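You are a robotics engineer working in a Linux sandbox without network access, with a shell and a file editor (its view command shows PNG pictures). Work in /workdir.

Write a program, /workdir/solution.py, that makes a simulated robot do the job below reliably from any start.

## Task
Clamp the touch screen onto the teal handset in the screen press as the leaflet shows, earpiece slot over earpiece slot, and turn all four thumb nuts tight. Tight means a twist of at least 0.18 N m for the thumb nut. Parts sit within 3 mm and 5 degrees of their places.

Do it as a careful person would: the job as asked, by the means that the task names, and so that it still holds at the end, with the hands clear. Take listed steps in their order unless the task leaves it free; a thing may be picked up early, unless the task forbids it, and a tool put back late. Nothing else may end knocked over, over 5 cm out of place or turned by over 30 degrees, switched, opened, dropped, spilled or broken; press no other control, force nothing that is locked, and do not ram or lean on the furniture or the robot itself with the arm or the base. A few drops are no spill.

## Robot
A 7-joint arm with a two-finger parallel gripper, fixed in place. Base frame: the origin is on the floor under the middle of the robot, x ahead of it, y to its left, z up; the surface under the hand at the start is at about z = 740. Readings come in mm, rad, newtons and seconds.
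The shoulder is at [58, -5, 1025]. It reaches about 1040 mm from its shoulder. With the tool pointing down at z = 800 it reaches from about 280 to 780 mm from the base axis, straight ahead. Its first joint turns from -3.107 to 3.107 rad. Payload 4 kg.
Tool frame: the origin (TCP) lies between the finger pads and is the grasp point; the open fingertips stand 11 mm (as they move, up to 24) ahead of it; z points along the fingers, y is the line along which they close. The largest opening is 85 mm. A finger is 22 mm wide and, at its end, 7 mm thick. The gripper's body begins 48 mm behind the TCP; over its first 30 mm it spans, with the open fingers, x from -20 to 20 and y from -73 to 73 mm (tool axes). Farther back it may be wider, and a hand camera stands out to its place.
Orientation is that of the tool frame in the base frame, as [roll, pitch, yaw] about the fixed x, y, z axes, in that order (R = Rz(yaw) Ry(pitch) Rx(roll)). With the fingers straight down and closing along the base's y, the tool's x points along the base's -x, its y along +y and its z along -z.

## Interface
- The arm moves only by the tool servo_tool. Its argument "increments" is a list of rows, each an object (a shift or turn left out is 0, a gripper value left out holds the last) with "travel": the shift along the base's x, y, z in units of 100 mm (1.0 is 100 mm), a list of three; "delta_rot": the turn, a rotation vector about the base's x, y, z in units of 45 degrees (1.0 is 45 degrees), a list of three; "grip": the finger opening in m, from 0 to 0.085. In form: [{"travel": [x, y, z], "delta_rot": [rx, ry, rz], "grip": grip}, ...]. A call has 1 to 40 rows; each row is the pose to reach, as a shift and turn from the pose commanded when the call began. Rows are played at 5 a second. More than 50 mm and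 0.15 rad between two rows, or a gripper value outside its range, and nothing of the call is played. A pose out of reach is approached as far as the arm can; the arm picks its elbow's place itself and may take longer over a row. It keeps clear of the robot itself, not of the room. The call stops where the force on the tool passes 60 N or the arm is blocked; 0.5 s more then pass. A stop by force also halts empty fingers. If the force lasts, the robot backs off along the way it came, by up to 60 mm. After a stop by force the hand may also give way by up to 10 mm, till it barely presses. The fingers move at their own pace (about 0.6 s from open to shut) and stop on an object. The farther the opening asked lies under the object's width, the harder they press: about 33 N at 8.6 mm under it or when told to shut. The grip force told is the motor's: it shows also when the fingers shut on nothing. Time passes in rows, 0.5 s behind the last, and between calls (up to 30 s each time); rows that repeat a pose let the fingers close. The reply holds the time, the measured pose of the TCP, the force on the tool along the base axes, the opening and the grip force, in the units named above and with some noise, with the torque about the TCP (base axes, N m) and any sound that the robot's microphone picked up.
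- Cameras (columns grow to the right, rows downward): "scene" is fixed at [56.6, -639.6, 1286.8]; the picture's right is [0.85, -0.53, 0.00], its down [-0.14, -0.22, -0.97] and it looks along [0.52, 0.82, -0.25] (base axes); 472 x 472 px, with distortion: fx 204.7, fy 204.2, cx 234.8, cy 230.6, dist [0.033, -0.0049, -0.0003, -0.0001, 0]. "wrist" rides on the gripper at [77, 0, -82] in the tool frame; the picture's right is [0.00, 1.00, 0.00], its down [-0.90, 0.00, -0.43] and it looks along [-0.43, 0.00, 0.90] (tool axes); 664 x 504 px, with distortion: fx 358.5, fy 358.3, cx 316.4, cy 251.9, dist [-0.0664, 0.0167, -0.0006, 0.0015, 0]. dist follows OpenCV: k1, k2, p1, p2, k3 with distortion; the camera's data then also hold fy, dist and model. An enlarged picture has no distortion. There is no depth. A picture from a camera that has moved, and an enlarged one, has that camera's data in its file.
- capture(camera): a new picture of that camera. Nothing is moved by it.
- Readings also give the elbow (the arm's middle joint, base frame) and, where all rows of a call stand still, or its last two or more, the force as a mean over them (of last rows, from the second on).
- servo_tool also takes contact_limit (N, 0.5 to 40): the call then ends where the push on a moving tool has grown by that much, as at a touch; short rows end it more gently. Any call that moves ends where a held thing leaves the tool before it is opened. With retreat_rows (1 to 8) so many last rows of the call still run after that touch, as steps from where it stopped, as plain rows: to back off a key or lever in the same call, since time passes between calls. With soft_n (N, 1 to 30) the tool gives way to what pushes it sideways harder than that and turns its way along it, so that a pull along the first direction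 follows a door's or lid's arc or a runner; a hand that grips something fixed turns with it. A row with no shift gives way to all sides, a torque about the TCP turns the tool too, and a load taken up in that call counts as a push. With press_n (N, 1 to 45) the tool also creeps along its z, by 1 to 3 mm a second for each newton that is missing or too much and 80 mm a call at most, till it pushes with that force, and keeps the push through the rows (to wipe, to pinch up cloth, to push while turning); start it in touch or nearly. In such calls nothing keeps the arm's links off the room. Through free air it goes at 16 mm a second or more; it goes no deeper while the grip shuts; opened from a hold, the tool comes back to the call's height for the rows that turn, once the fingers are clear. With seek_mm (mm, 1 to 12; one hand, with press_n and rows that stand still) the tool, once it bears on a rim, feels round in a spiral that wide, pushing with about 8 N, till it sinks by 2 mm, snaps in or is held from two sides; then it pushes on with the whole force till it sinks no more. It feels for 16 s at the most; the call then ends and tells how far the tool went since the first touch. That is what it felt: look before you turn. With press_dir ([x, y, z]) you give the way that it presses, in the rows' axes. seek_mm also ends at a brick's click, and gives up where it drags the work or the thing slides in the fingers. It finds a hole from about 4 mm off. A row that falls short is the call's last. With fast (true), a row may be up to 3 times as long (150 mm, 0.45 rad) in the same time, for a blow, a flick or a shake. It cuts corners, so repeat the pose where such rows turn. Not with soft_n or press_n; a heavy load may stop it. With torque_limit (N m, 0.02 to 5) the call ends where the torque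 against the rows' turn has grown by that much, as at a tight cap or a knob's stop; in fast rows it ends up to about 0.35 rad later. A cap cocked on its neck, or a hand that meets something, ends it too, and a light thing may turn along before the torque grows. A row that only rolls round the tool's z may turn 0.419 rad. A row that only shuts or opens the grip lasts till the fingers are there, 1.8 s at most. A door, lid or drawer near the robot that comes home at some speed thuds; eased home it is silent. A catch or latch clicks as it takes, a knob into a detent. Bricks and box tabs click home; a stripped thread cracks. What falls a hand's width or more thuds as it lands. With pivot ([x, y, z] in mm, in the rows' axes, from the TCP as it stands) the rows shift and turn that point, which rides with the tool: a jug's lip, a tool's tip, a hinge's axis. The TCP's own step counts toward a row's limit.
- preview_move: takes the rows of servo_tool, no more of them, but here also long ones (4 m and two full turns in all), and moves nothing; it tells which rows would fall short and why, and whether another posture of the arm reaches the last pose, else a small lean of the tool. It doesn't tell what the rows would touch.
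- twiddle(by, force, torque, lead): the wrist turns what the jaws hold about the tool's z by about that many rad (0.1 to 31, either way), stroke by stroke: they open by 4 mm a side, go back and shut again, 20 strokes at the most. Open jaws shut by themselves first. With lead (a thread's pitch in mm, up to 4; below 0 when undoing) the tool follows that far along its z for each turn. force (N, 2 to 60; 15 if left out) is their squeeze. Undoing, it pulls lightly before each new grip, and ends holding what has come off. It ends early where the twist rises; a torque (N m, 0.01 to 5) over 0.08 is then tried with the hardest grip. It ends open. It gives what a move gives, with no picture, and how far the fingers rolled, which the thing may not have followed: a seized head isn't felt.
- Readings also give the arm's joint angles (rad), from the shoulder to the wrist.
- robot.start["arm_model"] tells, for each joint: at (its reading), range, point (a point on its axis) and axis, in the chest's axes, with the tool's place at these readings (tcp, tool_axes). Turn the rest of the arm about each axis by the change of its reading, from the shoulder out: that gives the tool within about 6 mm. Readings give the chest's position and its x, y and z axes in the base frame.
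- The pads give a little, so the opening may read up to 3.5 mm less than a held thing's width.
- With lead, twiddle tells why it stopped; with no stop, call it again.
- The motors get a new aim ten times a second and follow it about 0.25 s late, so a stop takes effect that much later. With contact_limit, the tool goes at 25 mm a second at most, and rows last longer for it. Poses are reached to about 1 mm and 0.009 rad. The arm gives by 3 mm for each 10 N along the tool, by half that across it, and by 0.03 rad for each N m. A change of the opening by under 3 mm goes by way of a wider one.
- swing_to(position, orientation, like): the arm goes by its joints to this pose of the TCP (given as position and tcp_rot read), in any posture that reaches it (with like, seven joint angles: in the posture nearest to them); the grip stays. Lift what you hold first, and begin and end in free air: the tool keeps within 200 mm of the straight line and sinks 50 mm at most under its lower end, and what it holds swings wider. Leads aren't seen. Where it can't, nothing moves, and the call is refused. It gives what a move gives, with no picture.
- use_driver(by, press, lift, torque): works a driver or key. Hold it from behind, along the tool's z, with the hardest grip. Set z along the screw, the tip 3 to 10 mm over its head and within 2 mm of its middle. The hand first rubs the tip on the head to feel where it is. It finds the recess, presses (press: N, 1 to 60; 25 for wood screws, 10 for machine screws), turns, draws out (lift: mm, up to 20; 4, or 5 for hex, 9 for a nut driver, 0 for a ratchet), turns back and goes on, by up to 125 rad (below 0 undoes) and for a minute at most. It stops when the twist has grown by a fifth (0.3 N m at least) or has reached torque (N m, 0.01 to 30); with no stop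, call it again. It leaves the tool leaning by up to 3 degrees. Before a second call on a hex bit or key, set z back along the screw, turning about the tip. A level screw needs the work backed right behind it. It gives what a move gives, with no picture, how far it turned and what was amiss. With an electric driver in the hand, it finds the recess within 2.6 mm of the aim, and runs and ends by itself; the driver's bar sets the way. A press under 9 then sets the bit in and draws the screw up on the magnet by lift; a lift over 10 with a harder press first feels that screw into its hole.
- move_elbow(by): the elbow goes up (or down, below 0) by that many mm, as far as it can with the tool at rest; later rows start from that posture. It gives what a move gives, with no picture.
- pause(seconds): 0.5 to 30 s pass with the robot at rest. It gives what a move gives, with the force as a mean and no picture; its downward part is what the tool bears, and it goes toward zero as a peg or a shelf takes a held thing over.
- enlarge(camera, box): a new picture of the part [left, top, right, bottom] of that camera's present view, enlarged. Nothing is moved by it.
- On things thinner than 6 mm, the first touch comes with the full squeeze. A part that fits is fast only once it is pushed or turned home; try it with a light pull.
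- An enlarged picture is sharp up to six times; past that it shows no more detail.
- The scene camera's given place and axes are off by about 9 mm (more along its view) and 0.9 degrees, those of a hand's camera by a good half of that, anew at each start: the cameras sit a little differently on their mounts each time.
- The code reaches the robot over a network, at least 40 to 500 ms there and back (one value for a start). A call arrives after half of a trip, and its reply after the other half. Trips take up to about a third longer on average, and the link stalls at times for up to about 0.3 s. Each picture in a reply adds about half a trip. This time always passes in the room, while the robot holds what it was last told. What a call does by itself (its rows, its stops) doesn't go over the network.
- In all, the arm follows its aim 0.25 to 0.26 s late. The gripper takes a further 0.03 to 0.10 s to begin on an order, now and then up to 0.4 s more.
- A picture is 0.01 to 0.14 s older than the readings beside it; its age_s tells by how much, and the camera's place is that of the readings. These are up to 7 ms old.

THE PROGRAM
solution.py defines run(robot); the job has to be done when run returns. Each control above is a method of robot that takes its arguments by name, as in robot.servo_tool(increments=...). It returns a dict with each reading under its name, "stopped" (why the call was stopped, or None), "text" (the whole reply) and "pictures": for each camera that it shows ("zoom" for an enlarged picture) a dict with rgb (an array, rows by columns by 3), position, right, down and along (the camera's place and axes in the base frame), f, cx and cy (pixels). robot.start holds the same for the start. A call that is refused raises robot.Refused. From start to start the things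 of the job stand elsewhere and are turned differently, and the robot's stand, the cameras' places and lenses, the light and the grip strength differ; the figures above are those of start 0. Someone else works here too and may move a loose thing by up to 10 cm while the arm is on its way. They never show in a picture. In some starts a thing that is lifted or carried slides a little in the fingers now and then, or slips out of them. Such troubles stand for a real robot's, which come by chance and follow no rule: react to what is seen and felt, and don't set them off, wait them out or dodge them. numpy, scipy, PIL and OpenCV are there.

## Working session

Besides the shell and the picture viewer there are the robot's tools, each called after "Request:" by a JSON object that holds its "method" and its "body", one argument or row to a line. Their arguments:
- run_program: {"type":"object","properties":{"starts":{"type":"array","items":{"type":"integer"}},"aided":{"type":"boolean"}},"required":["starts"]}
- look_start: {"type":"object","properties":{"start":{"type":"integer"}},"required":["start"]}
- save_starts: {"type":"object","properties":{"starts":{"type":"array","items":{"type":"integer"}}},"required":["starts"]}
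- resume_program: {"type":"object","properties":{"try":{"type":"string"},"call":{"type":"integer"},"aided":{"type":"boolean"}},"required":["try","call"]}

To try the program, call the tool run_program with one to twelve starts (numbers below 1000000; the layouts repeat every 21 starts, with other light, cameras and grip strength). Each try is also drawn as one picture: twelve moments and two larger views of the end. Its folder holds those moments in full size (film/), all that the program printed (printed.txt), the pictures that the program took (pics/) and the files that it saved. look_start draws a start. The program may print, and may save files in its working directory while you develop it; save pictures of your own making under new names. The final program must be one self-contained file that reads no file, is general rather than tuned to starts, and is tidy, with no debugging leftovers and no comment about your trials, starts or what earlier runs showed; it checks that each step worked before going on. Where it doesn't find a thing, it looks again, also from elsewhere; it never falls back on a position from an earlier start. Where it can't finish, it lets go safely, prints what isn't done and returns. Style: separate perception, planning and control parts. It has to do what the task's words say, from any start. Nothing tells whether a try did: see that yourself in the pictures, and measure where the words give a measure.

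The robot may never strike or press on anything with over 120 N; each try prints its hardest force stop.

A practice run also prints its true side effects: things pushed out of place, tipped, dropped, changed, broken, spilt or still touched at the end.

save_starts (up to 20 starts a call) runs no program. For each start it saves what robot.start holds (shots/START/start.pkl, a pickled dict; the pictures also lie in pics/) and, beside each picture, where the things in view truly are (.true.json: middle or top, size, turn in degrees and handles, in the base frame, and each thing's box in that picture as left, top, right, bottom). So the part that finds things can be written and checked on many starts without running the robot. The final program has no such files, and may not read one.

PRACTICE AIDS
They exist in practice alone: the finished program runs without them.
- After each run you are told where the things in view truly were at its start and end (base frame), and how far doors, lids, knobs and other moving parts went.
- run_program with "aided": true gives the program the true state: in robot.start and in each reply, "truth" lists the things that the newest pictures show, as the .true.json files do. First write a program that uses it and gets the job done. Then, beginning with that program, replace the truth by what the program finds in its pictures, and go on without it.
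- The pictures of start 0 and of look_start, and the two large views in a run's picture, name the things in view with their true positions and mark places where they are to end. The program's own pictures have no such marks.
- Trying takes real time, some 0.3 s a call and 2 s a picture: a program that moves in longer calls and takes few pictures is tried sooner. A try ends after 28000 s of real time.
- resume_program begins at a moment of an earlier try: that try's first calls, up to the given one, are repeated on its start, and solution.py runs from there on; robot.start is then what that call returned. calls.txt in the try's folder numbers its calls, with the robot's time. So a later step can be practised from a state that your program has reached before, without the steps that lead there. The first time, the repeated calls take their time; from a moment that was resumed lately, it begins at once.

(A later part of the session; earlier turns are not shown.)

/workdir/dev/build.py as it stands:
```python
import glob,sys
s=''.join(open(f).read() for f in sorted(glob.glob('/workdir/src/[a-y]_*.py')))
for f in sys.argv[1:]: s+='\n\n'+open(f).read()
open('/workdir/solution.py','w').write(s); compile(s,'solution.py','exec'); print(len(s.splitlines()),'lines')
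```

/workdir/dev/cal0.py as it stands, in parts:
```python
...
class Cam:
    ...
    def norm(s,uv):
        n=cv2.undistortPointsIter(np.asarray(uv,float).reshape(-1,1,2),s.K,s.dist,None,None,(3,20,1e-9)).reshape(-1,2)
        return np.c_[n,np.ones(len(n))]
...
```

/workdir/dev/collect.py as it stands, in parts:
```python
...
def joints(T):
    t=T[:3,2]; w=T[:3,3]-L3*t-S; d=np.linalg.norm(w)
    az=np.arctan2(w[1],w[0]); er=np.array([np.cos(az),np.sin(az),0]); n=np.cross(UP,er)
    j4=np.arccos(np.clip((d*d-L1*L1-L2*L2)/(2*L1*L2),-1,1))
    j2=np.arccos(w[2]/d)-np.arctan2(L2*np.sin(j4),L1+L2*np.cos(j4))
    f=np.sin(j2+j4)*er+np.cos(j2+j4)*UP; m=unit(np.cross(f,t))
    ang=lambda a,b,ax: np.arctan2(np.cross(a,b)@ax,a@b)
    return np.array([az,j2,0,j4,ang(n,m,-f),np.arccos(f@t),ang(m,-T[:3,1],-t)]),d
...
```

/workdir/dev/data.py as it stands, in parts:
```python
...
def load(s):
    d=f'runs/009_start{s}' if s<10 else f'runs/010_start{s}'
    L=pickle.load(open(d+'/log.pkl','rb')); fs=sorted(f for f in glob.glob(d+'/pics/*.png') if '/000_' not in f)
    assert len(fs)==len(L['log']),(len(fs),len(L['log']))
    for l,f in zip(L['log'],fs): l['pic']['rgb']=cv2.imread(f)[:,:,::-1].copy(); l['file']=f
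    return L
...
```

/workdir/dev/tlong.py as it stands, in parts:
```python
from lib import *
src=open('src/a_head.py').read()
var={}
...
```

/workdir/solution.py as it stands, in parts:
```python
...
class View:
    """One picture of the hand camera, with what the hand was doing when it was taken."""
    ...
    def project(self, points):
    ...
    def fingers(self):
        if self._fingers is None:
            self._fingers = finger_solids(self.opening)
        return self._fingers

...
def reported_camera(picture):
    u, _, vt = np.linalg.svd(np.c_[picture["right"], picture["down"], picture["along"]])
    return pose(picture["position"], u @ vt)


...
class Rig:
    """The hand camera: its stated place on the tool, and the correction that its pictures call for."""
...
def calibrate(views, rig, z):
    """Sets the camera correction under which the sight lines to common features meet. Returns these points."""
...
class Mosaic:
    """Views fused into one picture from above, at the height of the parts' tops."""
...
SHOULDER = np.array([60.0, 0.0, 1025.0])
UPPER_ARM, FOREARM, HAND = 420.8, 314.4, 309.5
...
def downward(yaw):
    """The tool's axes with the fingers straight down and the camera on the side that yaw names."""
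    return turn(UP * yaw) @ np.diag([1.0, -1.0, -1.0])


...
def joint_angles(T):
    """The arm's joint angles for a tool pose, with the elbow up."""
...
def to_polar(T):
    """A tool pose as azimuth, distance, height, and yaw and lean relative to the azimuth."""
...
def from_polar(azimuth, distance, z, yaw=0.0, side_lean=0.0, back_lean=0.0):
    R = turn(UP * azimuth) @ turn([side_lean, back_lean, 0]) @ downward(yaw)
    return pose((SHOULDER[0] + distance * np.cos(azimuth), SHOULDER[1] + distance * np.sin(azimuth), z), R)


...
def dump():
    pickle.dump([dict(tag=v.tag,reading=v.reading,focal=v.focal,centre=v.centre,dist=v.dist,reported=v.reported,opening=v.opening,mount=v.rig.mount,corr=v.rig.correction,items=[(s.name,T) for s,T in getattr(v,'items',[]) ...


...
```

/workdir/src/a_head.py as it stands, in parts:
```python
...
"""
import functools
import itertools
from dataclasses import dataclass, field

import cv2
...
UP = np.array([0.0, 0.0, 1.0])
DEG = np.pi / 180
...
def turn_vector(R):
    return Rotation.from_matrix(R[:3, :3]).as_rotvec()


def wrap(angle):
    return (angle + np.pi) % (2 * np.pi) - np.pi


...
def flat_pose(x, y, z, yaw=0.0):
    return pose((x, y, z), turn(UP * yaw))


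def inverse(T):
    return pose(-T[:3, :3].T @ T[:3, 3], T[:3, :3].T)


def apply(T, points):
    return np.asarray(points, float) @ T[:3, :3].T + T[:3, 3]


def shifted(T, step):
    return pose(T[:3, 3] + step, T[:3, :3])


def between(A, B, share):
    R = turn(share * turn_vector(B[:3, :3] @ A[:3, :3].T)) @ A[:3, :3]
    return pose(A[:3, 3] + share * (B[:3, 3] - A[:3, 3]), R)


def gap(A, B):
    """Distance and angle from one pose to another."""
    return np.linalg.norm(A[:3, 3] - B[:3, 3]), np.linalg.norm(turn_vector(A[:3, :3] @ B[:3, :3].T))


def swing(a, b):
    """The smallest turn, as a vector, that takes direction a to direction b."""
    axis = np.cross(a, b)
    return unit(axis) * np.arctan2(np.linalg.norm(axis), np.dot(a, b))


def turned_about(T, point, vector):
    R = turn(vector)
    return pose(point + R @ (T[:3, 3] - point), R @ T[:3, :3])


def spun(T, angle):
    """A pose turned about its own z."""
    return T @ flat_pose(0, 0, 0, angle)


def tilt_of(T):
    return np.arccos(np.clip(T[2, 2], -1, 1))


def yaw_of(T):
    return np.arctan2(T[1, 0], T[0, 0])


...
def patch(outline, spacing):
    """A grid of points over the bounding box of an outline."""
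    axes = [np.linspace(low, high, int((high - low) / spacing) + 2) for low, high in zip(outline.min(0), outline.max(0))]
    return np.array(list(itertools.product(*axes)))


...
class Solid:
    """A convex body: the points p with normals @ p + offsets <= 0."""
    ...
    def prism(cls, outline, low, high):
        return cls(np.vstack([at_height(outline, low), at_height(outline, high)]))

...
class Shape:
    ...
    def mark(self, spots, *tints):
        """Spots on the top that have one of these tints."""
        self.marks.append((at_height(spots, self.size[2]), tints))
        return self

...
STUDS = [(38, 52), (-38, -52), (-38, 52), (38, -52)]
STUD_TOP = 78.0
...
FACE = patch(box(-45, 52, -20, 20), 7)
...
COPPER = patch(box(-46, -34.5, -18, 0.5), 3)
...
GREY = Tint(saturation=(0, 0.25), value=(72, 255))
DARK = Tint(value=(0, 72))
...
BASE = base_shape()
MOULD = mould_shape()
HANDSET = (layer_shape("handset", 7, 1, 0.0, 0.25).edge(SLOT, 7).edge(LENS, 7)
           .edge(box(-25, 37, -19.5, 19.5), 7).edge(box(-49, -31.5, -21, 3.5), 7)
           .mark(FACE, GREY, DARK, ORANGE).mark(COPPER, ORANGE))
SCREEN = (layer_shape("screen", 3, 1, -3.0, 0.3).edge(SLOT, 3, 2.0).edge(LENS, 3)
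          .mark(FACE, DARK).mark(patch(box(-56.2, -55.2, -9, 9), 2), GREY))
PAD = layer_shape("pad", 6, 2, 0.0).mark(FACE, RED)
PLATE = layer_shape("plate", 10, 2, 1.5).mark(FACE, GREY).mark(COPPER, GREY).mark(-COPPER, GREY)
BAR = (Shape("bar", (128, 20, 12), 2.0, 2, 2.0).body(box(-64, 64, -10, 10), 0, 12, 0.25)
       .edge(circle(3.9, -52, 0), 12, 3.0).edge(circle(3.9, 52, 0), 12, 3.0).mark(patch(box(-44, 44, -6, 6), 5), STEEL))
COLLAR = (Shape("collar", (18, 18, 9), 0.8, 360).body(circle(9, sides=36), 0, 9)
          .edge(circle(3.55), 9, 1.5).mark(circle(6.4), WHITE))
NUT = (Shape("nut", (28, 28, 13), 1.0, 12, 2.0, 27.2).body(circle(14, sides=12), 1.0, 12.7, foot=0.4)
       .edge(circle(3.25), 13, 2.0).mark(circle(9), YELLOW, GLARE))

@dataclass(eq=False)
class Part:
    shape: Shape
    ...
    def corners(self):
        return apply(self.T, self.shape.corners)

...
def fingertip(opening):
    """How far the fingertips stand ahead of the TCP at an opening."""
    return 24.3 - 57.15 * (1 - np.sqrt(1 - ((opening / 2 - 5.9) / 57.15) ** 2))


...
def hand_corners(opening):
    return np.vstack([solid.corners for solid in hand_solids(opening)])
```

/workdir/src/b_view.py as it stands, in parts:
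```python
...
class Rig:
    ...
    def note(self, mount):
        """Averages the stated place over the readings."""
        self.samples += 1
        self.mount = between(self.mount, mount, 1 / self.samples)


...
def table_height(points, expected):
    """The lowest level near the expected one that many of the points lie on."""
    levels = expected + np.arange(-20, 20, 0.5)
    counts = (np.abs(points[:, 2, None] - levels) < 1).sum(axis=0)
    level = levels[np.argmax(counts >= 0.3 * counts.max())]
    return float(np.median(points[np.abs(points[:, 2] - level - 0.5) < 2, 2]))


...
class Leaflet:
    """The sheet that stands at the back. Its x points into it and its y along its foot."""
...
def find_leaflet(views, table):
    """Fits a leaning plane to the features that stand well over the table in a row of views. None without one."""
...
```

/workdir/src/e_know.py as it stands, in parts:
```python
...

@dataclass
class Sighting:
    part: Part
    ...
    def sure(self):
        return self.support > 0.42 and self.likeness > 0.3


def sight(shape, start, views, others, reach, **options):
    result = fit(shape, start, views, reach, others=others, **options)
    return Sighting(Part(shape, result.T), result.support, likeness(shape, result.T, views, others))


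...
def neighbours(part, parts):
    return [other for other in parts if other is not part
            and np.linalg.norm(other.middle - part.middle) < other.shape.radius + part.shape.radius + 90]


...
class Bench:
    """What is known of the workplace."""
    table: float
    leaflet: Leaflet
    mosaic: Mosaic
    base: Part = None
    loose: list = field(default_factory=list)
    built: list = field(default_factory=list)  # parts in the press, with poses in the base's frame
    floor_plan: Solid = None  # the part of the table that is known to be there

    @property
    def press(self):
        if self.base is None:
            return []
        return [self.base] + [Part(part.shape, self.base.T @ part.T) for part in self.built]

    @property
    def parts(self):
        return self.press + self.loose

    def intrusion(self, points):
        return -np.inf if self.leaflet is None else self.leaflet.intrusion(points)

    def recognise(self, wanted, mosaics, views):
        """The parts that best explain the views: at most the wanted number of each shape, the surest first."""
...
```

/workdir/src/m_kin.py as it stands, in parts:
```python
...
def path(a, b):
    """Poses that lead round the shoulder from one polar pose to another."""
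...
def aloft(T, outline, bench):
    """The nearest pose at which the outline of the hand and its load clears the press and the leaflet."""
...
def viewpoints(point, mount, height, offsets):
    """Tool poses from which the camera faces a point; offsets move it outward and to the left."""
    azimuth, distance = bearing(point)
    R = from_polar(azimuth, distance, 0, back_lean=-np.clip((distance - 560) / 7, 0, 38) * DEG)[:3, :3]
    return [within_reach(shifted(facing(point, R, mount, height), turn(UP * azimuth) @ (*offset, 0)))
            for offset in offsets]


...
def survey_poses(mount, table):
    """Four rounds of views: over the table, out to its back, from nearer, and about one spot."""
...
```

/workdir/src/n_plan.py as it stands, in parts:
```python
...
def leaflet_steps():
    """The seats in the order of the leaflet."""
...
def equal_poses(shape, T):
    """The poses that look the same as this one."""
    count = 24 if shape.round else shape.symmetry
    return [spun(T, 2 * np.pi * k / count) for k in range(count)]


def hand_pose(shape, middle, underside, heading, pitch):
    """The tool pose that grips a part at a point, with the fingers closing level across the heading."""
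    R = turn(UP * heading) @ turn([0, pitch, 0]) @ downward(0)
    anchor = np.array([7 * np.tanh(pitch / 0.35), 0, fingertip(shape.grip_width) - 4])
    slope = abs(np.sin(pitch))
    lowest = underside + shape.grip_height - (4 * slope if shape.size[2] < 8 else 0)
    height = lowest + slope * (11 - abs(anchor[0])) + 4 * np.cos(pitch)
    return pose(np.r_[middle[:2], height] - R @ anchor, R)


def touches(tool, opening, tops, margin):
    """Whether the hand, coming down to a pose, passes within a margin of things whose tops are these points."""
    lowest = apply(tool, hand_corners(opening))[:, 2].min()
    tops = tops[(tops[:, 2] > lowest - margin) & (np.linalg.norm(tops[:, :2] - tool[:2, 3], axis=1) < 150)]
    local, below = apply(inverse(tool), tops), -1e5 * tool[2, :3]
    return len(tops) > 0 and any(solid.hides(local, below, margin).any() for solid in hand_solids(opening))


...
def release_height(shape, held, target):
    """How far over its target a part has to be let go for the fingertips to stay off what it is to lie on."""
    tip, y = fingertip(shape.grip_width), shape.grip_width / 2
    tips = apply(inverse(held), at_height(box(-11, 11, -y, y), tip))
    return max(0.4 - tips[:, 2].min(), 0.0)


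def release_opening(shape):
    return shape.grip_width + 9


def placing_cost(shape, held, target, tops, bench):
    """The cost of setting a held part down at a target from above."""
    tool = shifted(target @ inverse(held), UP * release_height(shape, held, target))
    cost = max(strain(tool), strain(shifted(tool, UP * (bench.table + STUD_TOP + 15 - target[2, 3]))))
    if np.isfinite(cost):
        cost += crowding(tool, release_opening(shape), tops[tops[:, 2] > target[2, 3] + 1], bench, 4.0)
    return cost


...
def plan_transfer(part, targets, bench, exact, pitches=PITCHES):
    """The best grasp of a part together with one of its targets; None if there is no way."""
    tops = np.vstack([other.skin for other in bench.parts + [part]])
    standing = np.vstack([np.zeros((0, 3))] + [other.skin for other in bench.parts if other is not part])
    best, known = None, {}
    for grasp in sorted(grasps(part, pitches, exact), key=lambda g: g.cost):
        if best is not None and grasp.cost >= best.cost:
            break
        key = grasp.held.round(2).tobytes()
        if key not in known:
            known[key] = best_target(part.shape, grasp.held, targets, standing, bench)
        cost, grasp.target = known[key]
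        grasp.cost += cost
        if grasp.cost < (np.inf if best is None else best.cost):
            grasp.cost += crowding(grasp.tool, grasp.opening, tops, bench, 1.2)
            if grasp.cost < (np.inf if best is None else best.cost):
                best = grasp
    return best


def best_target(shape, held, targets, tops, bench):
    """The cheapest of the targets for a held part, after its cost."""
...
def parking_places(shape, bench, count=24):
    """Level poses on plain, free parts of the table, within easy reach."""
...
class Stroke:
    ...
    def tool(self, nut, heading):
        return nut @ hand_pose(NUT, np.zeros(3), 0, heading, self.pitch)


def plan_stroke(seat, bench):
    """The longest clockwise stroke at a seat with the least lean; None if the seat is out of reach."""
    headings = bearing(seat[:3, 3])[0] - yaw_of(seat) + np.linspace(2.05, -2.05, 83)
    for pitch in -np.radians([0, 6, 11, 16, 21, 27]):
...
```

```bash
cd /workdir && python3 - <<'E'
s=open('src/a_head.py').read()
s=s.replace(".mark(FACE, DARK).mark(patch(",".mark(FACE, DARK).mark(COPPER, DARK, GREY).mark(patch(")
s=s.replace("import functools\nimport itertools\n","import functools\nimport itertools\nfrom collections import Counter\n")
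open('src/a_head.py','w').write(s)
s=open('src/e_know.py').read()
s=s.replace("return self.support > 0.42 and self.likeness > 0.3","return self.support > 0.38 and self.likeness > 0.3")
s=s.replace('''    leaflet: Leaflet
    mosaic: Mosaic
''','''    leaflet: Leaflet = None
    mosaic: Mosaic = None
''')
s=s.replace('''    floor_plan: Solid = None  # the part of the table that is known to be there
''','''    bumps: list = field(default_factory=list)  # points at which the fingertips met something unseen
    floor_plan: Solid = None  # the part of the table that is known to be there
''')
s=s.replace('''    def intrusion(self, points):
        return -np.inf''','''    def tops(self, but=None):
        """Points on the tops of all that is in the hand's way."""
        return np.vstack([np.zeros((0, 3)), *self.bumps] + [part.skin for part in self.parts if part is not but])

    def intrusion(self, points):
        return -np.inf''')
open('src/e_know.py','w').write(s)
s=open('src/n_plan.py').read()
s=s.replace('''    tops = np.vstack([other.skin for other in bench.parts + [part]])
    standing = np.vstack([np.zeros((0, 3))] + [other.skin for other in bench.parts if other is not part])
''','''    tops, standing = bench.tops(), bench.tops(but=part)
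''')
s=s.replace('''def hand_pose(''','''def nearest_equal(shape, place, T):
    """Of the poses in which a part fills a place, the one nearest to a pose."""
    if shape.round:
        return pose(place[:3, 3], turn(swing(T[:3, 2], place[:3, 2])) @ T[:3, :3])
    return min(equal_poses(shape, place), key=lambda equal: gap(equal, T)[1])


def fills(part, place):
    """Whether a part lies in a place, well within what the job allows."""
    distance, angle = gap(part.T, nearest_equal(part.shape, place, part.T))
    return distance < 2.2 and angle < (5 if part.shape.round else 3) * DEG


def hand_pose(''')
s=s.replace('''        return nut @ hand_pose(NUT, np.zeros(3), 0, heading, self.pitch)
''','''        return nut @ hand_pose(NUT, np.zeros(3), 0, heading, self.pitch)

    def heading(self, nut, tool):
        middle = (self.start + self.end) / 2
        return middle + wrap(yaw_of(inverse(nut) @ tool) - middle)
''')
open('src/n_plan.py','w').write(s)
E
cat > src/s_arm.py <<'E'


# ======================================================================================
# Control
# ======================================================================================

class Setback(Exception):
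    """A step has gone wrong in a way that another try may mend."""


class Arm:
    """Moves the robot by poses, and takes its pictures."""

    def __init__(self, robot):
        self.robot, self.state = robot, robot.start
        self.overview = robot.start["pictures"]["wrist"]
        self.bias = pose()
        self.aim = self.pose
        self.rig = Rig(inverse(self.pose) @ reported_camera(self.overview))

    @property
    def reading(self):
        return pose(self.state["position"], Rotation.from_euler("xyz", self.state["tcp_rot"]).as_matrix())

    @property
    def pose(self):
        """The tool's pose in agreement with the last picture."""
        return self.reading @ self.bias

    @property
    def opening(self):
        return float(np.clip(self.state["width"], 0, 85))

    @property
    def force(self):
        return np.array(self.state.get("mean force", self.state["ft_force"]), float)

    def call(self, name, **arguments):
        """Runs one of the robot's own motions, after which it holds the pose that it has come to."""
        try:
            self.state = getattr(self.robot, name)(**arguments)
        except self.robot.Refused as refusal:
            raise Setback(f"the robot refused a motion ({refusal})") from refusal
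        self.aim = self.pose

    def play(self, poses, grip=None, **options):
        """Plays poses as rows. Tells whether they all ran to the end."""
        rows = [{"travel": ((T[:3, 3] - self.aim[:3, 3]) / 100).tolist(),
                 "delta_rot": (turn_vector(T[:3, :3] @ self.aim[:3, :3].T) / (np.pi / 4)).tolist()} for T in poses]
        if grip is not None:
            for row in rows:
                row["grip"] = float(np.clip(grip, 0, 85)) / 1000
        self.call("servo_tool", increments=rows, **options)
        whole = not self.state["stopped"]
        if whole and "press_n" not in options and not any("out of reach" in key for key in self.state):
            self.aim = poses[-1].copy()
        return whole

    def follow(self, poses, step=42.0, twist=0.135, **options):
        """Goes through poses in rows of at most a step (mm) and a twist (rad). Tells whether it got to the end."""
        rows, last = [], self.aim
        for T in poses:
            distance, angle = gap(last, T)
            count = int(np.ceil(max(distance / step, angle / twist) - 0.02))
            rows += [between(last, T, k / count) for k in range(1, count + 1)]
            last = rows[-1] if rows else last
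        rows.append(poses[-1])
        return all(self.play(rows[k:k + 36], **options) for k in range(0, len(rows), 36))

    def line(self, goal, **options):
        return self.follow([goal], **options)

    def grip(self, opening):
        self.play([self.aim], opening)

    def settle(self, goal, tolerance=0.35, tries=4):
        """Takes out what the servo leaves of the way to a pose."""
        for _ in range(tries):
            distance, angle = gap(self.pose, goal)
            if distance < tolerance and angle < 0.012:
                break
            self.aim = self.pose
            self.play([between(self.aim, goal, min(1, 20 / max(distance, 1), 0.1 / max(angle, 0.01)))] * 2)
        self.aim = self.pose

    def feel(self, goal, limit):
        """Moves gently to a pose or until it touches. Returns how far over the pose it has stopped."""
        self.line(goal, step=5.0, contact_limit=limit)
        return self.pose[2, 3] - goal[2, 3]

    def travel(self, goal, bench, load=None, grip=None, then=()):
        """Rises, goes round the shoulder to over a pose without winding the wrist past its stop, and on from there."""
        outline = hand_corners(self.opening if grip is None else grip)
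        if load is not None:
            outline = np.vstack([outline, load.corners])
        start, wrist = to_polar(self.aim), self.state["joint angles"][6]
        if abs(start[3]) > 2.4 and start[3] * wrist < 0:
            start[3] += 2 * np.pi * np.sign(wrist)
        poses = [aloft(T, outline, bench) for T in path(start, to_polar(goal))]
        if not self.follow(poses + list(then), grip=grip):
            raise Setback(f"the arm was stopped on its way ({self.state['stopped']})")
        self.raise_elbow()

    def raise_elbow(self):
        sag = SHOULDER[2] + UPPER_ARM * np.cos(joint_angles(self.pose)[1]) - self.state["elbow"][2]
        if sag > 15:
            self.call("move_elbow", by=float(sag + 5))

    def unfold(self):
        """Brings an arm that starts in another posture into the one with the elbow up and ahead."""
        joints, (azimuth, _, _, yaw, *_) = self.state["joint angles"], to_polar(self.pose)
        if joints[1] < 0 or abs(joints[2]) > 1.6:
            goal = from_polar(azimuth, 450, 1050, 110 * DEG)
            self.line(from_polar(azimuth, 450, 1050, yaw))
            self.line(goal)
            self.call("swing_to", position=goal[:3, 3].tolist(), like=joint_angles(goal).tolist(),
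                      orientation=Rotation.from_matrix(goal[:3, :3]).as_euler("xyz").tolist())

    def look(self, points=None):
        """A picture of the hand camera, enlarged to the points if any are given."""
        box = None if points is None else self.frame(points)
        self.state = self.robot.capture(camera="wrist") if box is None else self.robot.enlarge(camera="wrist", box=box)
        view = View(self.state["pictures"]["wrist" if box is None else "zoom"], self.opening, self.rig)
        self.rig.note(inverse(self.reading) @ view.reported)
        self.bias = inverse(self.reading) @ view.tool
        self.aim = self.pose
        return view

    def frame(self, points, margin=14.0):
        """The box of the camera's view that holds the points with a margin (mm); None if that is most of it."""
        view = View(self.overview, self.opening, self.rig)
        view.reported = self.pose @ self.rig.mount
        pixels = np.clip(view.project(points), 0, view.size)
        depth = max(apply(inverse(view.camera), points)[:, 2].mean(), 60)
        share = max(((np.ptp(pixels, axis=0) + 2 * margin * view.focal / depth) / view.size).max(), 1 / 6)
        if share > 0.9:
            return None
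        half = share * view.size / 2
        middle = np.clip((pixels.min(axis=0) + pixels.max(axis=0)) / 2, half, view.size - half)
        return [int(round(c)) for c in (*(middle - half), *(middle + half))]
E
cat > src/t_scout.py <<'E'


class Scout:
    """Carries the camera about to find and measure things, and keeps what is known of the bench up to date."""

    AREA = (-250, -450), (980, 980)

    def __init__(self, arm, bench):
        self.arm, self.bench = arm, bench
        self.base_in_doubt = True

    def views_from(self, poses, points=None):
        views = []
        for T in poses:
            self.arm.travel(T, self.bench, grip=85)
            views.append(self.arm.look(points))
        return views

    def survey(self, wanted):
        """Calibrates the camera on the whole table, and finds the table's height, the leaflet and the parts."""
        bench, rig = self.bench, self.arm.rig
        rounds = [self.views_from(poses) for poses in survey_poses(rig.mount, bench.table)]
        views = sum(rounds, [])
        points = calibrate(views, rig, bench.table)
        if len(points) < 300:
            raise Setback("the pictures show too little of the table")
        bench.table = table_height(points, bench.table)
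        bench.leaflet = find_leaflet(rounds[1], bench.table)
        self.take_stock(wanted, views)
        if len(bench.loose) < 4:
            raise Setback("hardly any part is in sight")
        bench.floor_plan = Solid.prism(np.vstack([part.corners[:, :2] for part in bench.loose]), 0, 2000)

    def take_stock(self, wanted, views):
        self.bench.mosaic = Mosaic(views, *self.AREA, self.bench.table + 15)
        self.bench.loose = []
        self.bench.loose = self.bench.recognise(wanted, [self.bench.mosaic], views)

    def search_about(self, shape, point):
        """Looks for a part round a point, on the table and on top of the press."""
        bench = self.bench
        poses = viewpoints(point, self.arm.rig.mount, bench.table + 190, [(50, -80), (50, 80), (-60, 80), (-60, -80)])
        views = self.views_from(poses)
        on_press = bench.base is not None and np.linalg.norm(bench.base.middle[:2] - point[:2]) < 300
        mosaics = [Mosaic(views, point[:2] - 230, point[:2] + 230, bench.table + height)
                   for height in ((15, 30, 45, 60, 75) if on_press else (15,))]
        bench.loose[:0] = bench.recognise({shape: 1}, mosaics, views)

    def search_all(self, wanted, shift):
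        """Looks over the whole table again, from places that are a shift further round the shoulder."""
        over, out, near, _ = survey_poses(self.arm.rig.mount, self.bench.table)
        self.take_stock(wanted, self.views_from([turned_about(T, SHOULDER, UP * shift) for T in over + out + near]))

    def inspect(self, part):
        """A sighting of a part from two near places."""
        height = max(self.bench.table + (180 if part.shape is BASE else 125), part.middle[2] + 85)
        poses = viewpoints(part.middle, self.arm.rig.mount, height, [(0, -60), (0, 60)])
        poses.sort(key=lambda T: gap(T, self.arm.aim)[0])
        others = [other for other in neighbours(part, self.bench.parts) if other.shape is not BASE or part.shape is not BASE]
        return examine(part, self.views_from(poses, part.corners), others)

    def locate(self, shape, wanted):
        """A loose part of this shape, measured from near. Where it is not, it is sought ever further off."""
        bench, shifts, near = self.bench, [9 * DEG, -9 * DEG], True
        while True:
            part = next((part for part in bench.loose if part.shape is shape), None)
            if part is not None:
                sighting = self.inspect(part)
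                if sighting.sure:
                    part.T = sighting.part.T
                    return part
                print(f"The {shape.name} is not where it was expected; looking for it.")
                bench.loose.remove(part)
                if near:
                    near, count = False, len(bench.loose)
                    self.search_about(shape, part.middle)
                    if len(bench.loose) > count:
                        continue
            if not shifts:
                raise Setback(f"the {shape.name} can't be found")
            self.search_all(wanted, shifts.pop())

    def locate_base(self, wanted):
        bench = self.bench
        if bench.base is not None:
            sighting = self.inspect(bench.base)
            if sighting.sure:
                bench.base, self.base_in_doubt = sighting.part, False
                return
            bench.loose.append(bench.base)
            bench.base = None
        bench.base, self.base_in_doubt = self.locate(BASE, {**wanted, BASE: 1}), False
        bench.loose.remove(bench.base)

    def track_press(self, load=None):
        """Measures the base and the mould anew from where the camera is. Returns the picture."""
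        bench = self.bench
        view = self.arm.look(bench.base.corners)
        extra = [] if load is None else [Part(load.shape, view.tool @ load.T)]
        slide = (4, 4, 0.05, 0.0005, 0.0005, 0.05)
        for reach in (2.0, 7.0):
            base = fit(BASE, bench.base.T, [view], reach, slide, bench.press[1:] + extra)
            if base.support > 0.42:
                break
        else:
            self.base_in_doubt = True
            raise Setback("the press is not where it was")
        bench.base.T = base.T
        if 0 < len(bench.built) < 5:
            _, mould, *layers = bench.press
            found = fit(MOULD, mould.T, [view], 1.2, (0.5, 0.5, 0.05, 0.0005, 0.0005, 0.006), [bench.base] + layers + extra)
            if found.support > 0.42:
                bench.built[0].T = inverse(base.T) @ found.T
        return view

    def place_of(self, seat):
        """Where a seat is now. The layers go by the mould, which has some play on its pins."""
        bench = self.bench
        if seat.shape in (HANDSET, SCREEN, PAD, PLATE):
            mould = nearest_equal(MOULD, bench.built[0].T, pose())
            return bench.base.T @ flat_pose(*mould[:2, 3], 0, yaw_of(mould)) @ seat.T
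        return bench.base.T @ seat.T
E
cat > src/u_hand.py <<'E'


class Hand:
    """Takes parts up, and sets them down on the table or in the press."""

    def __init__(self, arm, bench, scout):
        self.arm, self.bench, self.scout = arm, bench, scout
        self.load = None  # the part in the fingers, with its pose in the tool frame
        self.origin = None  # where it lay

    def grips(self, shape):
        return self.arm.opening > shape.grip_width - 4.5 and self.arm.state["gripper_force"] > 5

    def check_load(self):
        """Notes a part that has left the fingers as lying somewhere under the hand."""
        if self.load is not None and not self.grips(self.load.shape):
            shape, T, self.load = self.load.shape, self.arm.pose @ self.load.T, None
            self.bench.loose.insert(0, Part(shape, flat_pose(*T[:2, 3], self.bench.table, yaw_of(T))))
            raise Setback(f"the {shape.name} has left the fingers")

    def carry(self, goal):
        try:
            self.arm.travel(goal, self.bench, self.load)
        finally:
            self.check_load()

    def pick(self, part, grasp):
        arm, bench, shape = self.arm, self.bench, part.shape
        arm.travel(grasp.tool, bench, grip=grasp.opening, then=[shifted(grasp.tool, UP * 50)])
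        view = arm.look(part.corners)
        seen = sight(shape, part.T, [view], neighbours(part, bench.parts), 2.5, slack=(5, 5, 0.3, 0.005, 0.005, 0.1))
        if seen.support < 0.35 or gap(seen.part.T, part.T)[0] > 3:
            raise Setback(f"the {shape.name} has moved")
        short = arm.feel(grasp.tool, 6)
        if short > 4.5:
            y = grasp.opening / 2 + 4
            bench.bumps.append(apply(arm.pose, [(0, -y, fingertip(grasp.opening)), (0, y, fingertip(grasp.opening))]))
            raise Setback(f"the fingers met something beside the {shape.name}")
        if not arm.state["stopped"]:
            arm.settle(grasp.tool, tolerance=0.5, tries=2)
        arm.grip(shape.grip_width - 8)
        if not self.grips(shape):
            arm.grip(grasp.opening)
            raise Setback(f"the fingers missed the {shape.name}")
        held = inverse(arm.pose) @ grasp.tool @ grasp.held
        held[1, 3] = grasp.held[1, 3]
        if shape is NUT:
            held = spun(held, wrap(12 * yaw_of(inverse(held) @ inverse(arm.pose) @ part.T)) / 12)
        self.load, self.origin = Part(shape, held), part.T
        bench.loose.remove(part)
        if np.linalg.norm(part.middle[:2] - bench.base.middle[:2]) < 100 and part.T[2, 3] > bench.table + 12:
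            self.draw_out()

    def draw_out(self):
        """Lifts the load gently out of the press, and lets go of it if it is stuck."""
        arm = self.arm
        rise = self.bench.table + STUD_TOP + 5 - apply(arm.pose, self.load.corners)[:, 2].min()
        if rise > 0 and arm.feel(shifted(arm.aim, UP * rise), 10) < -3:
            self.check_load()
            self.bench.loose.insert(0, self.release())
            raise Setback("a part is stuck in the press")

    def release(self):
        """Opens the fingers. Returns the part as it was last held."""
        part, self.load = Part(self.load.shape, self.arm.pose @ self.load.T), None
        self.arm.grip(max(release_opening(part.shape), self.arm.opening + 8))
        return part

    def rise(self):
        self.arm.travel(self.arm.aim, self.bench)

    def park(self, target=None):
        """Sets the load down on a free part of the table."""
        arm, bench, shape = self.arm, self.bench, self.load.shape
        if target is None:
            places = parking_places(shape, bench) + equal_poses(shape, self.origin)
            target = best_target(shape, self.load.T, places, bench.tops(), bench)[1]
        tool = (self.origin if target is None else target) @ inverse(self.load.T)
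        self.carry(tool)
        arm.line(shifted(tool, UP * 35))
        arm.feel(shifted(tool, -UP * 5), 4)
        self.check_load()
        part = self.release()
        bench.loose.insert(0, Part(shape, flat_pose(*part.middle[:2], min(part.T[2, 3], bench.table + 5), yaw_of(part.T))))
        self.rise()

    def measure_load(self):
        """Finds how the load lies between the pads, which leave it free to slide and to turn in their plane."""
        shape = self.load.shape
        view = self.arm.look(apply(self.arm.pose, self.load.corners))
        self.check_load()
        believed, axes, spin = view.tool @ self.load.T, view.tool[:3, :3], 0.3 if shape.round else 0.03
        kept = fit(shape, believed, [view], 2.0, (3, 1, 3, 0.01, 0.01 if shape.round else 0.1, spin), axes=axes)
        starts = [turned_about(believed, apply(view.tool, UP * 18), angle * axes[:, 1]) for angle in (0, 0.15, -0.15)]
        slid = max((fit(shape, start, [view], 5.0, (8, 1, 8, 0.03, 0.3, spin), axes=axes) for start in starts),
                   key=lambda result: result.support)
        best = slid if slid.support > kept.support + 0.04 else kept
        if best.support < 0.38:
            raise Setback(f"the {shape.name} can't be made out in the fingers")
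        self.load.T = inverse(view.tool) @ best.T

    def line_up(self, seat, target):
        """Brings the load to just over what guides it into its seat. Returns the tool pose that seats it."""
        arm, bench, shape = self.arm, self.bench, self.load.shape
        self.carry(target @ inverse(self.load.T))
        self.measure_load()
        self.scout.track_press(self.load)
        place = nearest_equal(shape, self.scout.place_of(seat), arm.pose @ self.load.T)
        tool = place @ inverse(self.load.T)
        if gap(tool, arm.pose)[1] > (5 if shape.round else 12) * DEG or not np.isfinite(
                placing_cost(shape, self.load.T, place, bench.tops(), bench, 1.5)):
            raise Setback(f"the {shape.name} lies askew in the fingers")
        drop = release_height(shape, self.load.T, place)
        entry = shifted(tool, place[:3, 2] * (seat.entry + 3 + drop - seat.T[2, 3]))
        arm.line(entry)
        arm.settle(entry)
        self.check_load()
        return shifted(tool, place[:3, 2] * drop), drop

    def seek(self):
        """Feels round for the stud that the load bears on."""
        self.arm.play([self.arm.aim] * 3, press_n=8, seek_mm=4, press_dir=[0, 0, -1])

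    def insert(self, seat, target):
        """Lowers the load into its seat, and lets go of it there."""
        arm, shape = self.arm, seat.shape
        for attempt in range(3):
            tool, drop = self.line_up(seat, target)
            arm.feel(shifted(tool, -UP * (0 if drop else 1.2)), 8 if shape.round else 4)
            if shape.round and attempt and arm.pose[2, 3] - tool[2, 3] > 11:
                self.seek()
            self.check_load()
            if arm.pose[2, 3] - tool[2, 3] < (11 if shape.round else 2.5):
                part = self.release()
                self.bench.loose.insert(0, part)
                self.rise()
                return part
            self.draw_out()
        raise Setback(f"the {shape.name} doesn't go into its place")
E
cat > src/v_nuts.py <<'E'


LEAD = 1.0 / (2 * np.pi)  # mm that a nut sinks per rad


@dataclass
class Thread:
    """A nut on its stud, and the height of its underside in the base's frame."""
    seat: Seat
    height: float
    tight: bool = False

    def pose(self, bench):
        return bench.base.T @ pose((*self.seat.T[:2, 3], self.height))


class Spanner:
    """Turns the thumb nuts with the fingers, stroke by stroke."""

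    OPEN = 38.0
    SNUG, TIGHT = 0.10, 0.28  # N m

    def __init__(self, arm, bench, scout, hand):
        self.arm, self.bench, self.scout, self.hand = arm, bench, scout, hand

    def stroke_at(self, place):
        stroke = plan_stroke(place, self.bench)
        if stroke is None:
            raise Setback("a stud is out of reach")
        return stroke

    def twist(self, nut, angle, pace, lead=LEAD, **options):
        """Turns the hand clockwise about a nut's axis, by a pace (rad) a row. Returns how far it got, and if all the way."""
        start, axis = self.arm.aim, nut[:3, 2]
        count = int(np.ceil(abs(angle) / pace))
        poses = [shifted(turned_about(start, nut[:3, 3], -axis * a), -axis * a * lead)
                 for a in np.linspace(0, angle, count + 1)[1:]]
        whole = self.arm.follow(poses, twist=1.02 * pace, **options)
        turned = -(turn_vector(self.arm.pose[:3, :3] @ poses[count // 2][:3, :3].T) @ axis) + angle * (count // 2 + 1) / count
        return turned, whole

    def engage(self, seat, target, stroke):
        """Sets the held nut on its stud and turns it until it holds against a light pull."""
        arm, hand = self.arm, self.hand
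        for attempt in range(3):
            tool, _ = hand.line_up(seat, target)
            place, rest = self.scout.place_of(seat), arm.force
            axis = place[:3, 2]
            arm.feel(shifted(tool, axis * (STUD_TOP - 4.5 - seat.T[2, 3])), 6)
            if attempt:
                hand.seek()
            hand.check_load()
            height = (inverse(self.bench.base.T) @ arm.pose @ hand.load.T)[2, 3]
            arm.line(shifted(arm.aim, -2 * axis))
            turned, _ = self.twist(place, stroke.heading(place, arm.aim) - stroke.end, 0.13, torque_limit=self.SNUG)
            arm.play([shifted(arm.aim, 5 * axis)] * 4)
            holds = (arm.force - rest) @ axis < -2.5
            hand.check_load()
            if holds:
                arm.line(shifted(arm.aim, -3 * axis))
                hand.load = None
                return Thread(seat, height - turned * LEAD)
            hand.draw_out()
        raise Setback("the nut doesn't take the thread")

    def turn(self, thread, stroke, angle, torque, pace):
        """Turns a nut that is between the fingers by an angle at most. Returns how far, and whether it resisted."""
        arm, total = self.arm, 0.0
        quick = 0.4 if stroke.pitch == 0 else 0.13
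        while total < angle - 0.1:
            nut = thread.pose(self.bench)
            span = min(angle - total, stroke.start - stroke.end)
            start = (stroke.start + stroke.end + span) / 2
            if arm.opening < self.OPEN - 3:
                arm.grip(self.OPEN)
            back = stroke.heading(nut, arm.aim) - start
            if abs(back) > 0.05:
                self.twist(nut, back, quick, lead=0)
            arm.line(stroke.tool(nut, start)) if gap(arm.aim, stroke.tool(nut, start))[0] > 1.5 else None
            arm.settle(stroke.tool(nut, start), tolerance=0.6, tries=2)
            arm.grip(0 if torque > self.SNUG else NUT.grip_width - 7)
            if not self.hand.grips(NUT) and arm.opening < NUT.grip_width - 4.5:
                arm.grip(self.OPEN)
                raise Setback("the fingers missed a nut on its stud")
            turned, whole = self.twist(nut, span, min(pace, quick), torque_limit=torque)
            total += turned
            thread.height -= turned * LEAD
            if not whole:
                return total, True
        return total, False

    def let_go(self):
        self.arm.grip(self.OPEN)
        self.hand.rise()

    def run_down(self, thread, stroke):
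        """Spins a nut down to just over its collar."""
        self.turn(thread, stroke, (thread.height - thread.seat.T[2, 3] - 0.2) / LEAD, self.SNUG, 0.4)
        self.let_go()

    def tighten(self, thread, angle):
        """Goes to a nut and turns it on by an angle at most. Returns how far it went."""
        arm, bench = self.arm, self.bench
        stroke = self.stroke_at(thread.pose(bench))
        heading = (stroke.start + stroke.end + min(angle, stroke.start - stroke.end)) / 2
        arm.travel(stroke.tool(thread.pose(bench), heading), bench, grip=self.OPEN)
        self.scout.track_press()
        if arm.feel(stroke.tool(thread.pose(bench), heading), 6) > 4:
            raise Setback("the fingers met something beside a nut")
        turned, thread.tight = self.turn(thread, stroke, angle, self.TIGHT, 0.08)
        self.let_go()
        return turned
E
cat > src/w_job.py <<'E'


# ======================================================================================
# The job
# ======================================================================================

class Job:
    """Works through the leaflet, looking again and trying anew after each setback."""

    TRIES = 10

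    def __init__(self, robot):
        self.arm, self.bench = Arm(robot), Bench(table=740.0)
        self.scout = Scout(self.arm, self.bench)
        self.hand = Hand(self.arm, self.bench, self.scout)
        self.spanner = Spanner(self.arm, self.bench, self.scout, self.hand)
        self.todo, self.threads = leaflet_steps(), []

    @property
    def wanted(self):
        return Counter(seat.shape for seat in self.todo)

    def persist(self, step, *arguments):
        """Repeats a step until it tells that it is done."""
        for _ in range(self.TRIES):
            try:
                self.free_hand()
                if step(*arguments):
                    return
            except Setback as setback:
                print(f"Setback: {setback}.")
        raise Setback("a step has failed too often")

    def free_hand(self):
        self.hand.check_load()
        if self.hand.load is not None:
            self.hand.park()
        self.hand.rise()

    def get_ready(self):
        self.arm.unfold()
        self.scout.survey({**self.wanted, BASE: 1})
        return True

    def fill(self, seat):
        """One try at a seat. A part that can't go there as it lies is set down elsewhere for the next try."""
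        bench, scout, hand, shape = self.bench, self.scout, self.hand, seat.shape
        if scout.base_in_doubt:
            scout.locate_base(self.wanted)
        part, place = scout.locate(shape, self.wanted), scout.place_of(seat)
        if shape is not NUT and fills(part, place):
            return self.accept(seat, part)
        if shape is NUT:
            stroke = self.spanner.stroke_at(place)
            grasp = plan_transfer(part, [spun(place, stroke.start)], bench, exact=True, pitches=[stroke.pitch])
        else:
            grasp = plan_transfer(part, equal_poses(shape, place), bench, exact=True)
        if grasp is None:
            self.move_aside(part)
            return False
        hand.pick(part, grasp)
        if shape is NUT:
            self.threads.append(self.spanner.engage(seat, grasp.target, stroke))
            self.accept(seat, None)
            self.spanner.run_down(self.threads[-1], stroke)
            return True
        part = hand.insert(seat, grasp.target)
        start = nearest_equal(shape, scout.place_of(seat), part.T)
        view = self.arm.look(apply(start, shape.corners))
        seen = sight(shape, start, [view], bench.press, 2.0, slack=(3, 3, 3, 0.03, 0.03, 0.05))
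        part.T = seen.part.T if seen.sure else start
        return seen.sure and fills(part, start) and self.accept(seat, part)

    def move_aside(self, part):
        grasp = plan_transfer(part, parking_places(part.shape, self.bench), self.bench, exact=False)
        if grasp is None:
            self.bench.loose.sort(key=lambda other: other is part)
            self.bench.bumps.clear()
            raise Setback(f"the hand can't get at the {part.shape.name}")
        self.hand.pick(part, grasp)
        self.hand.park(grasp.target)

    def accept(self, seat, part):
        bench = self.bench
        T = inverse(bench.base.T) @ part.T if seat.shape is MOULD else seat.T
        bench.built.append(Part(seat.shape, flat_pose(*T[:2, 3], seat.T[2, 3], yaw_of(T))))
        bench.loose = [other for other in bench.loose if other is not part]
        bench.bumps.clear()
        self.todo.remove(seat)
        print(f"In place: {seat.label}.")
        return True

    def tighten(self):
        """Goes crosswise from nut to nut, a little at a time, until none of them gives any more."""
        if self.scout.base_in_doubt:
            self.scout.locate_base(self.wanted)
        for _ in range(16):
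            turns = [self.spanner.tighten(thread, 1.8) for thread in self.threads]
            if all(thread.tight for thread in self.threads) and max(turns) < 0.5:
                return True
        return False

    def work(self):
        self.persist(self.get_ready)
        while self.todo:
            seat = self.todo[0]
            self.persist(lambda: seat not in self.todo or self.fill(seat))
        self.persist(self.tighten)

    def stand_clear(self):
        try:
            self.free_hand()
            azimuth, distance, *_ = to_polar(self.arm.aim)
            self.arm.travel(from_polar(azimuth, min(distance, 520), self.bench.table + 220), self.bench)
        except Setback as setback:
            print(f"The hand could not be taken clear: {setback}.")

    def left_undone(self):
        tight = [thread.seat for thread in self.threads if thread.tight]
        return [seat.label for seat in self.todo] + (["tightening the nuts"] if len(tight) < len(STUDS) else [])


def run(robot):
    job = Job(robot)
    try:
        job.work()
    except Setback as setback:
        print(f"Stopping: {setback}.")
    job.stand_clear()
    undone = job.left_undone()
    print(f"Not done: {', '.join(undone)}." if undone else "The screen is clamped and all four nuts are tight.")
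E
python3 - <<'E'
s=open('/workdir/src/n_plan.py').read()
s=s.replace("def placing_cost(shape, held, target, tops, bench):","def placing_cost(shape, held, target, tops, bench, margin=4.0):").replace("+ 1], bench, 4.0)","+ 1], bench, margin)")
s=s.replace("@dataclass\nclass Seat:","@dataclass(eq=False)\nclass Seat:")
open('/workdir/src/n_plan.py','w').write(s)
E
cat > dev/trace.py <<'E'
import pickle as _pk, builtins as _b, traceback as _tb, time as _time
np.set_printoptions(suppress=True,precision=2,linewidth=200)
_LOG=open('trace.txt','w'); _VIEWS=[]; _J={'job':None,'n':0,'depth':0}; _STATES={}
def _vec(T): return np.r_[T[:3,3],turn_vector(T)/DEG]
def _log(*a): _b.print(*a,file=_LOG,flush=True)
def print(*a):
    j=_J['job']; t=j.arm.state.get('clock',0) if j else 0
    _b.print('%.0f'%t,*a); _log('>>>',*a)
_SKIP=('position','tcp_rot','ft_force','mean force','torque','width','gripper_force','joint angles','elbow','clock','stopped','text','truth','pictures','chest position','chest axes')
def _wrap(cls,name,after=None,before=None):
    f=getattr(cls,name)
    def g(self,*a,**k):
        if before: before(self,*a,**k)
        r=f(self,*a,**k)
        if after: after(self,r,*a,**k)
        return r
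    setattr(cls,name,g)
import sys as _sys
def _who():
    f=_sys._getframe(2); n=[]
    while f is not None:
        c=f.f_code.co_name
        if c not in('g','play','follow','call','line','<genexpr>','<lambda>','<listcomp>','persist','work','run','fill','_after_call','_run','sight','surest') and f.f_code.co_filename==_who.__code__.co_filename: n.append(c)
        f=f.f_back
    return '/'.join(n[:3][::-1])
def _after_call(a,r,name,**k):
    s=a.state; _J['n']+=1; p=a.pose
    _log('%4d %6.1f %-28s %s r%d'%(_J['n'],s['clock'],_who(),name if name!='servo_tool' else '',len(k.get('increments',()))),p[:3,3],'y%.0f'%(yaw_of(p)/DEG),'F',a.force,'Mz',s['torque'][2],'w',s['width'],'gf',s['gripper_force'],(s['stopped'] or '')[:110],{x:str(v)[:150] for x,v in s.items() if x not in _SKIP and 'allow' not in x and 'stopped' not in x} or '')
_wrap(Arm,'call',_after_call)
def _after_look(a,v,*p):
    _J['n']+=1; v.index=len(_VIEWS); v.rec=dict(tag=_who(),focal=v.focal,centre=v.centre,dist=v.dist,reported=v.reported,opening=a.opening,rig=v.rig,items=[],truth=a.state.get('truth')); _VIEWS.append(v.rec)
    _log('%4d look #%d'%(_J['n'],v.index),v.rec['tag'])
_wrap(Arm,'look',_after_look)
_fit=fit; _FITS=[]
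def fit(shape,start,views,*a,**k):
    r=_fit(shape,start,views,*a,**k); w=_who()
    if 'examine' not in w and 'candidate' not in w:
        _log('       fit',shape.name,w,'moved',_vec(inverse(start)@r.T),'sup %.2f n %d'%(r.support,r.count))
        if hasattr(views[0],'rec'): views[0].rec['items'].append((shape.name,r.T))
    return r
_examine=examine
def examine(part,views,others):
    r=_examine(part,views,others)
    _log('       examine',part.shape.name,'at',r.part.T[:3,3],'yaw %.1f tilt %.1f'%(yaw_of(r.part.T)/DEG,tilt_of(r.part.T)/DEG),'moved',r.part.middle-part.middle,'sup %.2f lik %.2f'%(r.support,r.likeness))
    for v in views: v.rec['items'].append((part.shape.name,r.part.T))
    return r
_wrap(Bench,'recognise',lambda b,r,*a:_log('       recognised',[(p.shape.name,p.middle.round().tolist()) for p in r]))
_wrap(Hand,'pick',before=lambda h,p,g:_log('       grasp',p.shape.name,'polar',to_polar(g.tool)*(1/DEG,1,1,1/DEG,1/DEG,1/DEG),'open %.0f cost %.1f'%(g.opening,g.cost),'held',_vec(g.held@pose(R=downward(0)))))
_wrap(Hand,'line_up',lambda h,r,s,t:_log('       lined up: off',(h.arm.pose[:3,3]-r[0][:3,3]),'goal z %.1f drop %.1f'%(r[0][2,3],r[1])))
_wrap(Spanner,'twist',lambda s,r,n,a,*x,**k:_log('       twist %.2f of %.2f'%(r[0],a),r[1]))
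_wrap(Spanner,'engage',lambda s,r,*a:_log('       engaged at %.2f'%r.height))
_wrap(Spanner,'tighten',lambda s,r,t,a:_log('       tightened',t.seat.label,'by %.2f height %.2f'%(r,t.height),t.tight))
_SH={s.name:s for s in (BASE,MOULD,HANDSET,SCREEN,PAD,PLATE,BAR,COLLAR,NUT)}
def _snap(j):
    b=j.bench; P=lambda L:[(p.shape.name,p.T.tolist()) for p in L]
    return dict(table=b.table,leaf=b.leaflet and (b.leaflet.T.tolist(),b.leaflet.half_width),base=b.base and b.base.T.tolist(),loose=P(b.loose),built=P(b.built),plan=b.floor_plan and b.floor_plan.corners[ConvexHull(b.floor_plan.corners).vertices].round(1).tolist(),
        todo=len(j.todo),threads=[t.height for t in j.threads],mount=j.arm.rig.mount.tolist(),corr=j.arm.rig.correction.tolist(),over={k:(np.asarray(v).tolist()) for k,v in j.arm.overview.items() if k in('f','fy','cx','cy','dist','position','right','down','along')})
def _mark(j,*a):
    _STATES[_J['n']]=_snap(j); _log('=== state',_J['n'],j.todo[0].label if j.todo else 'tighten'); _dump()
_wrap(Job,'fill',before=_mark); _wrap(Job,'tighten',before=_mark)
def _dump():
    _pk.dump([{**{k:v for k,v in r.items() if k!='rig'},'mount':r['rig'].mount,'corr':r['rig'].correction} for r in _VIEWS],open('views.pkl','wb')); _pk.dump(_STATES,open('states.pkl','wb'))
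_init=Job.__init__
def _job_init(j,robot):
    S=globals().get('RESUME')
    if S:
        s=dict(robot.start); s['pictures']={'wrist':{**S['over'],'rgb':np.zeros((504,664,3),np.uint8)}}; robot.start=s
    _init(j,robot); _J['job']=j
    if S:
        b=j.bench; A=np.array; P=lambda L:[Part(_SH[n],A(T)) for n,T in L]; _J['n']=S['call']
        b.table=S['table']; b.leaflet=S['leaf'] and Leaflet(A(S['leaf'][0]),S['leaf'][1]); b.base=S['base'] and Part(BASE,A(S['base'])); b.loose=P(S['loose']); b.built=P(S['built']); b.floor_plan=Solid(S['plan'])
        seats=j.todo; j.threads=[Thread(s,h) for s,h in zip(seats[-4:],S['threads'])]; j.todo=seats[len(seats)-S['todo']:]
        j.arm.rig.mount=A(S['mount']); j.arm.rig.correction=A(S['corr']); j.arm.rig.samples=100; j.scout.base_in_doubt=b.base is None
        def ready():
            if S.get('mosaic'): b.mosaic=Mosaic(j.scout.views_from(survey_poses(j.arm.rig.mount,b.table)[0]),*Scout.AREA,b.table+15)
            return True
        j.get_ready=ready
Job.__init__=_job_init
_run=run
def run(robot):
    try: _run(robot)
    except Exception: _log(_tb.format_exc()); raise
    finally: _dump(); _log('cpu',_time.process_time())
E
python3 dev/build.py dev/trace.py; python3 -m pyflakes solution.py 2>/dev/null | head; cd /tmp && python3 -c "
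exec(open('/workdir/solution.py').read()); print('ok')"
```

```text
1907 lines
0 ok
```

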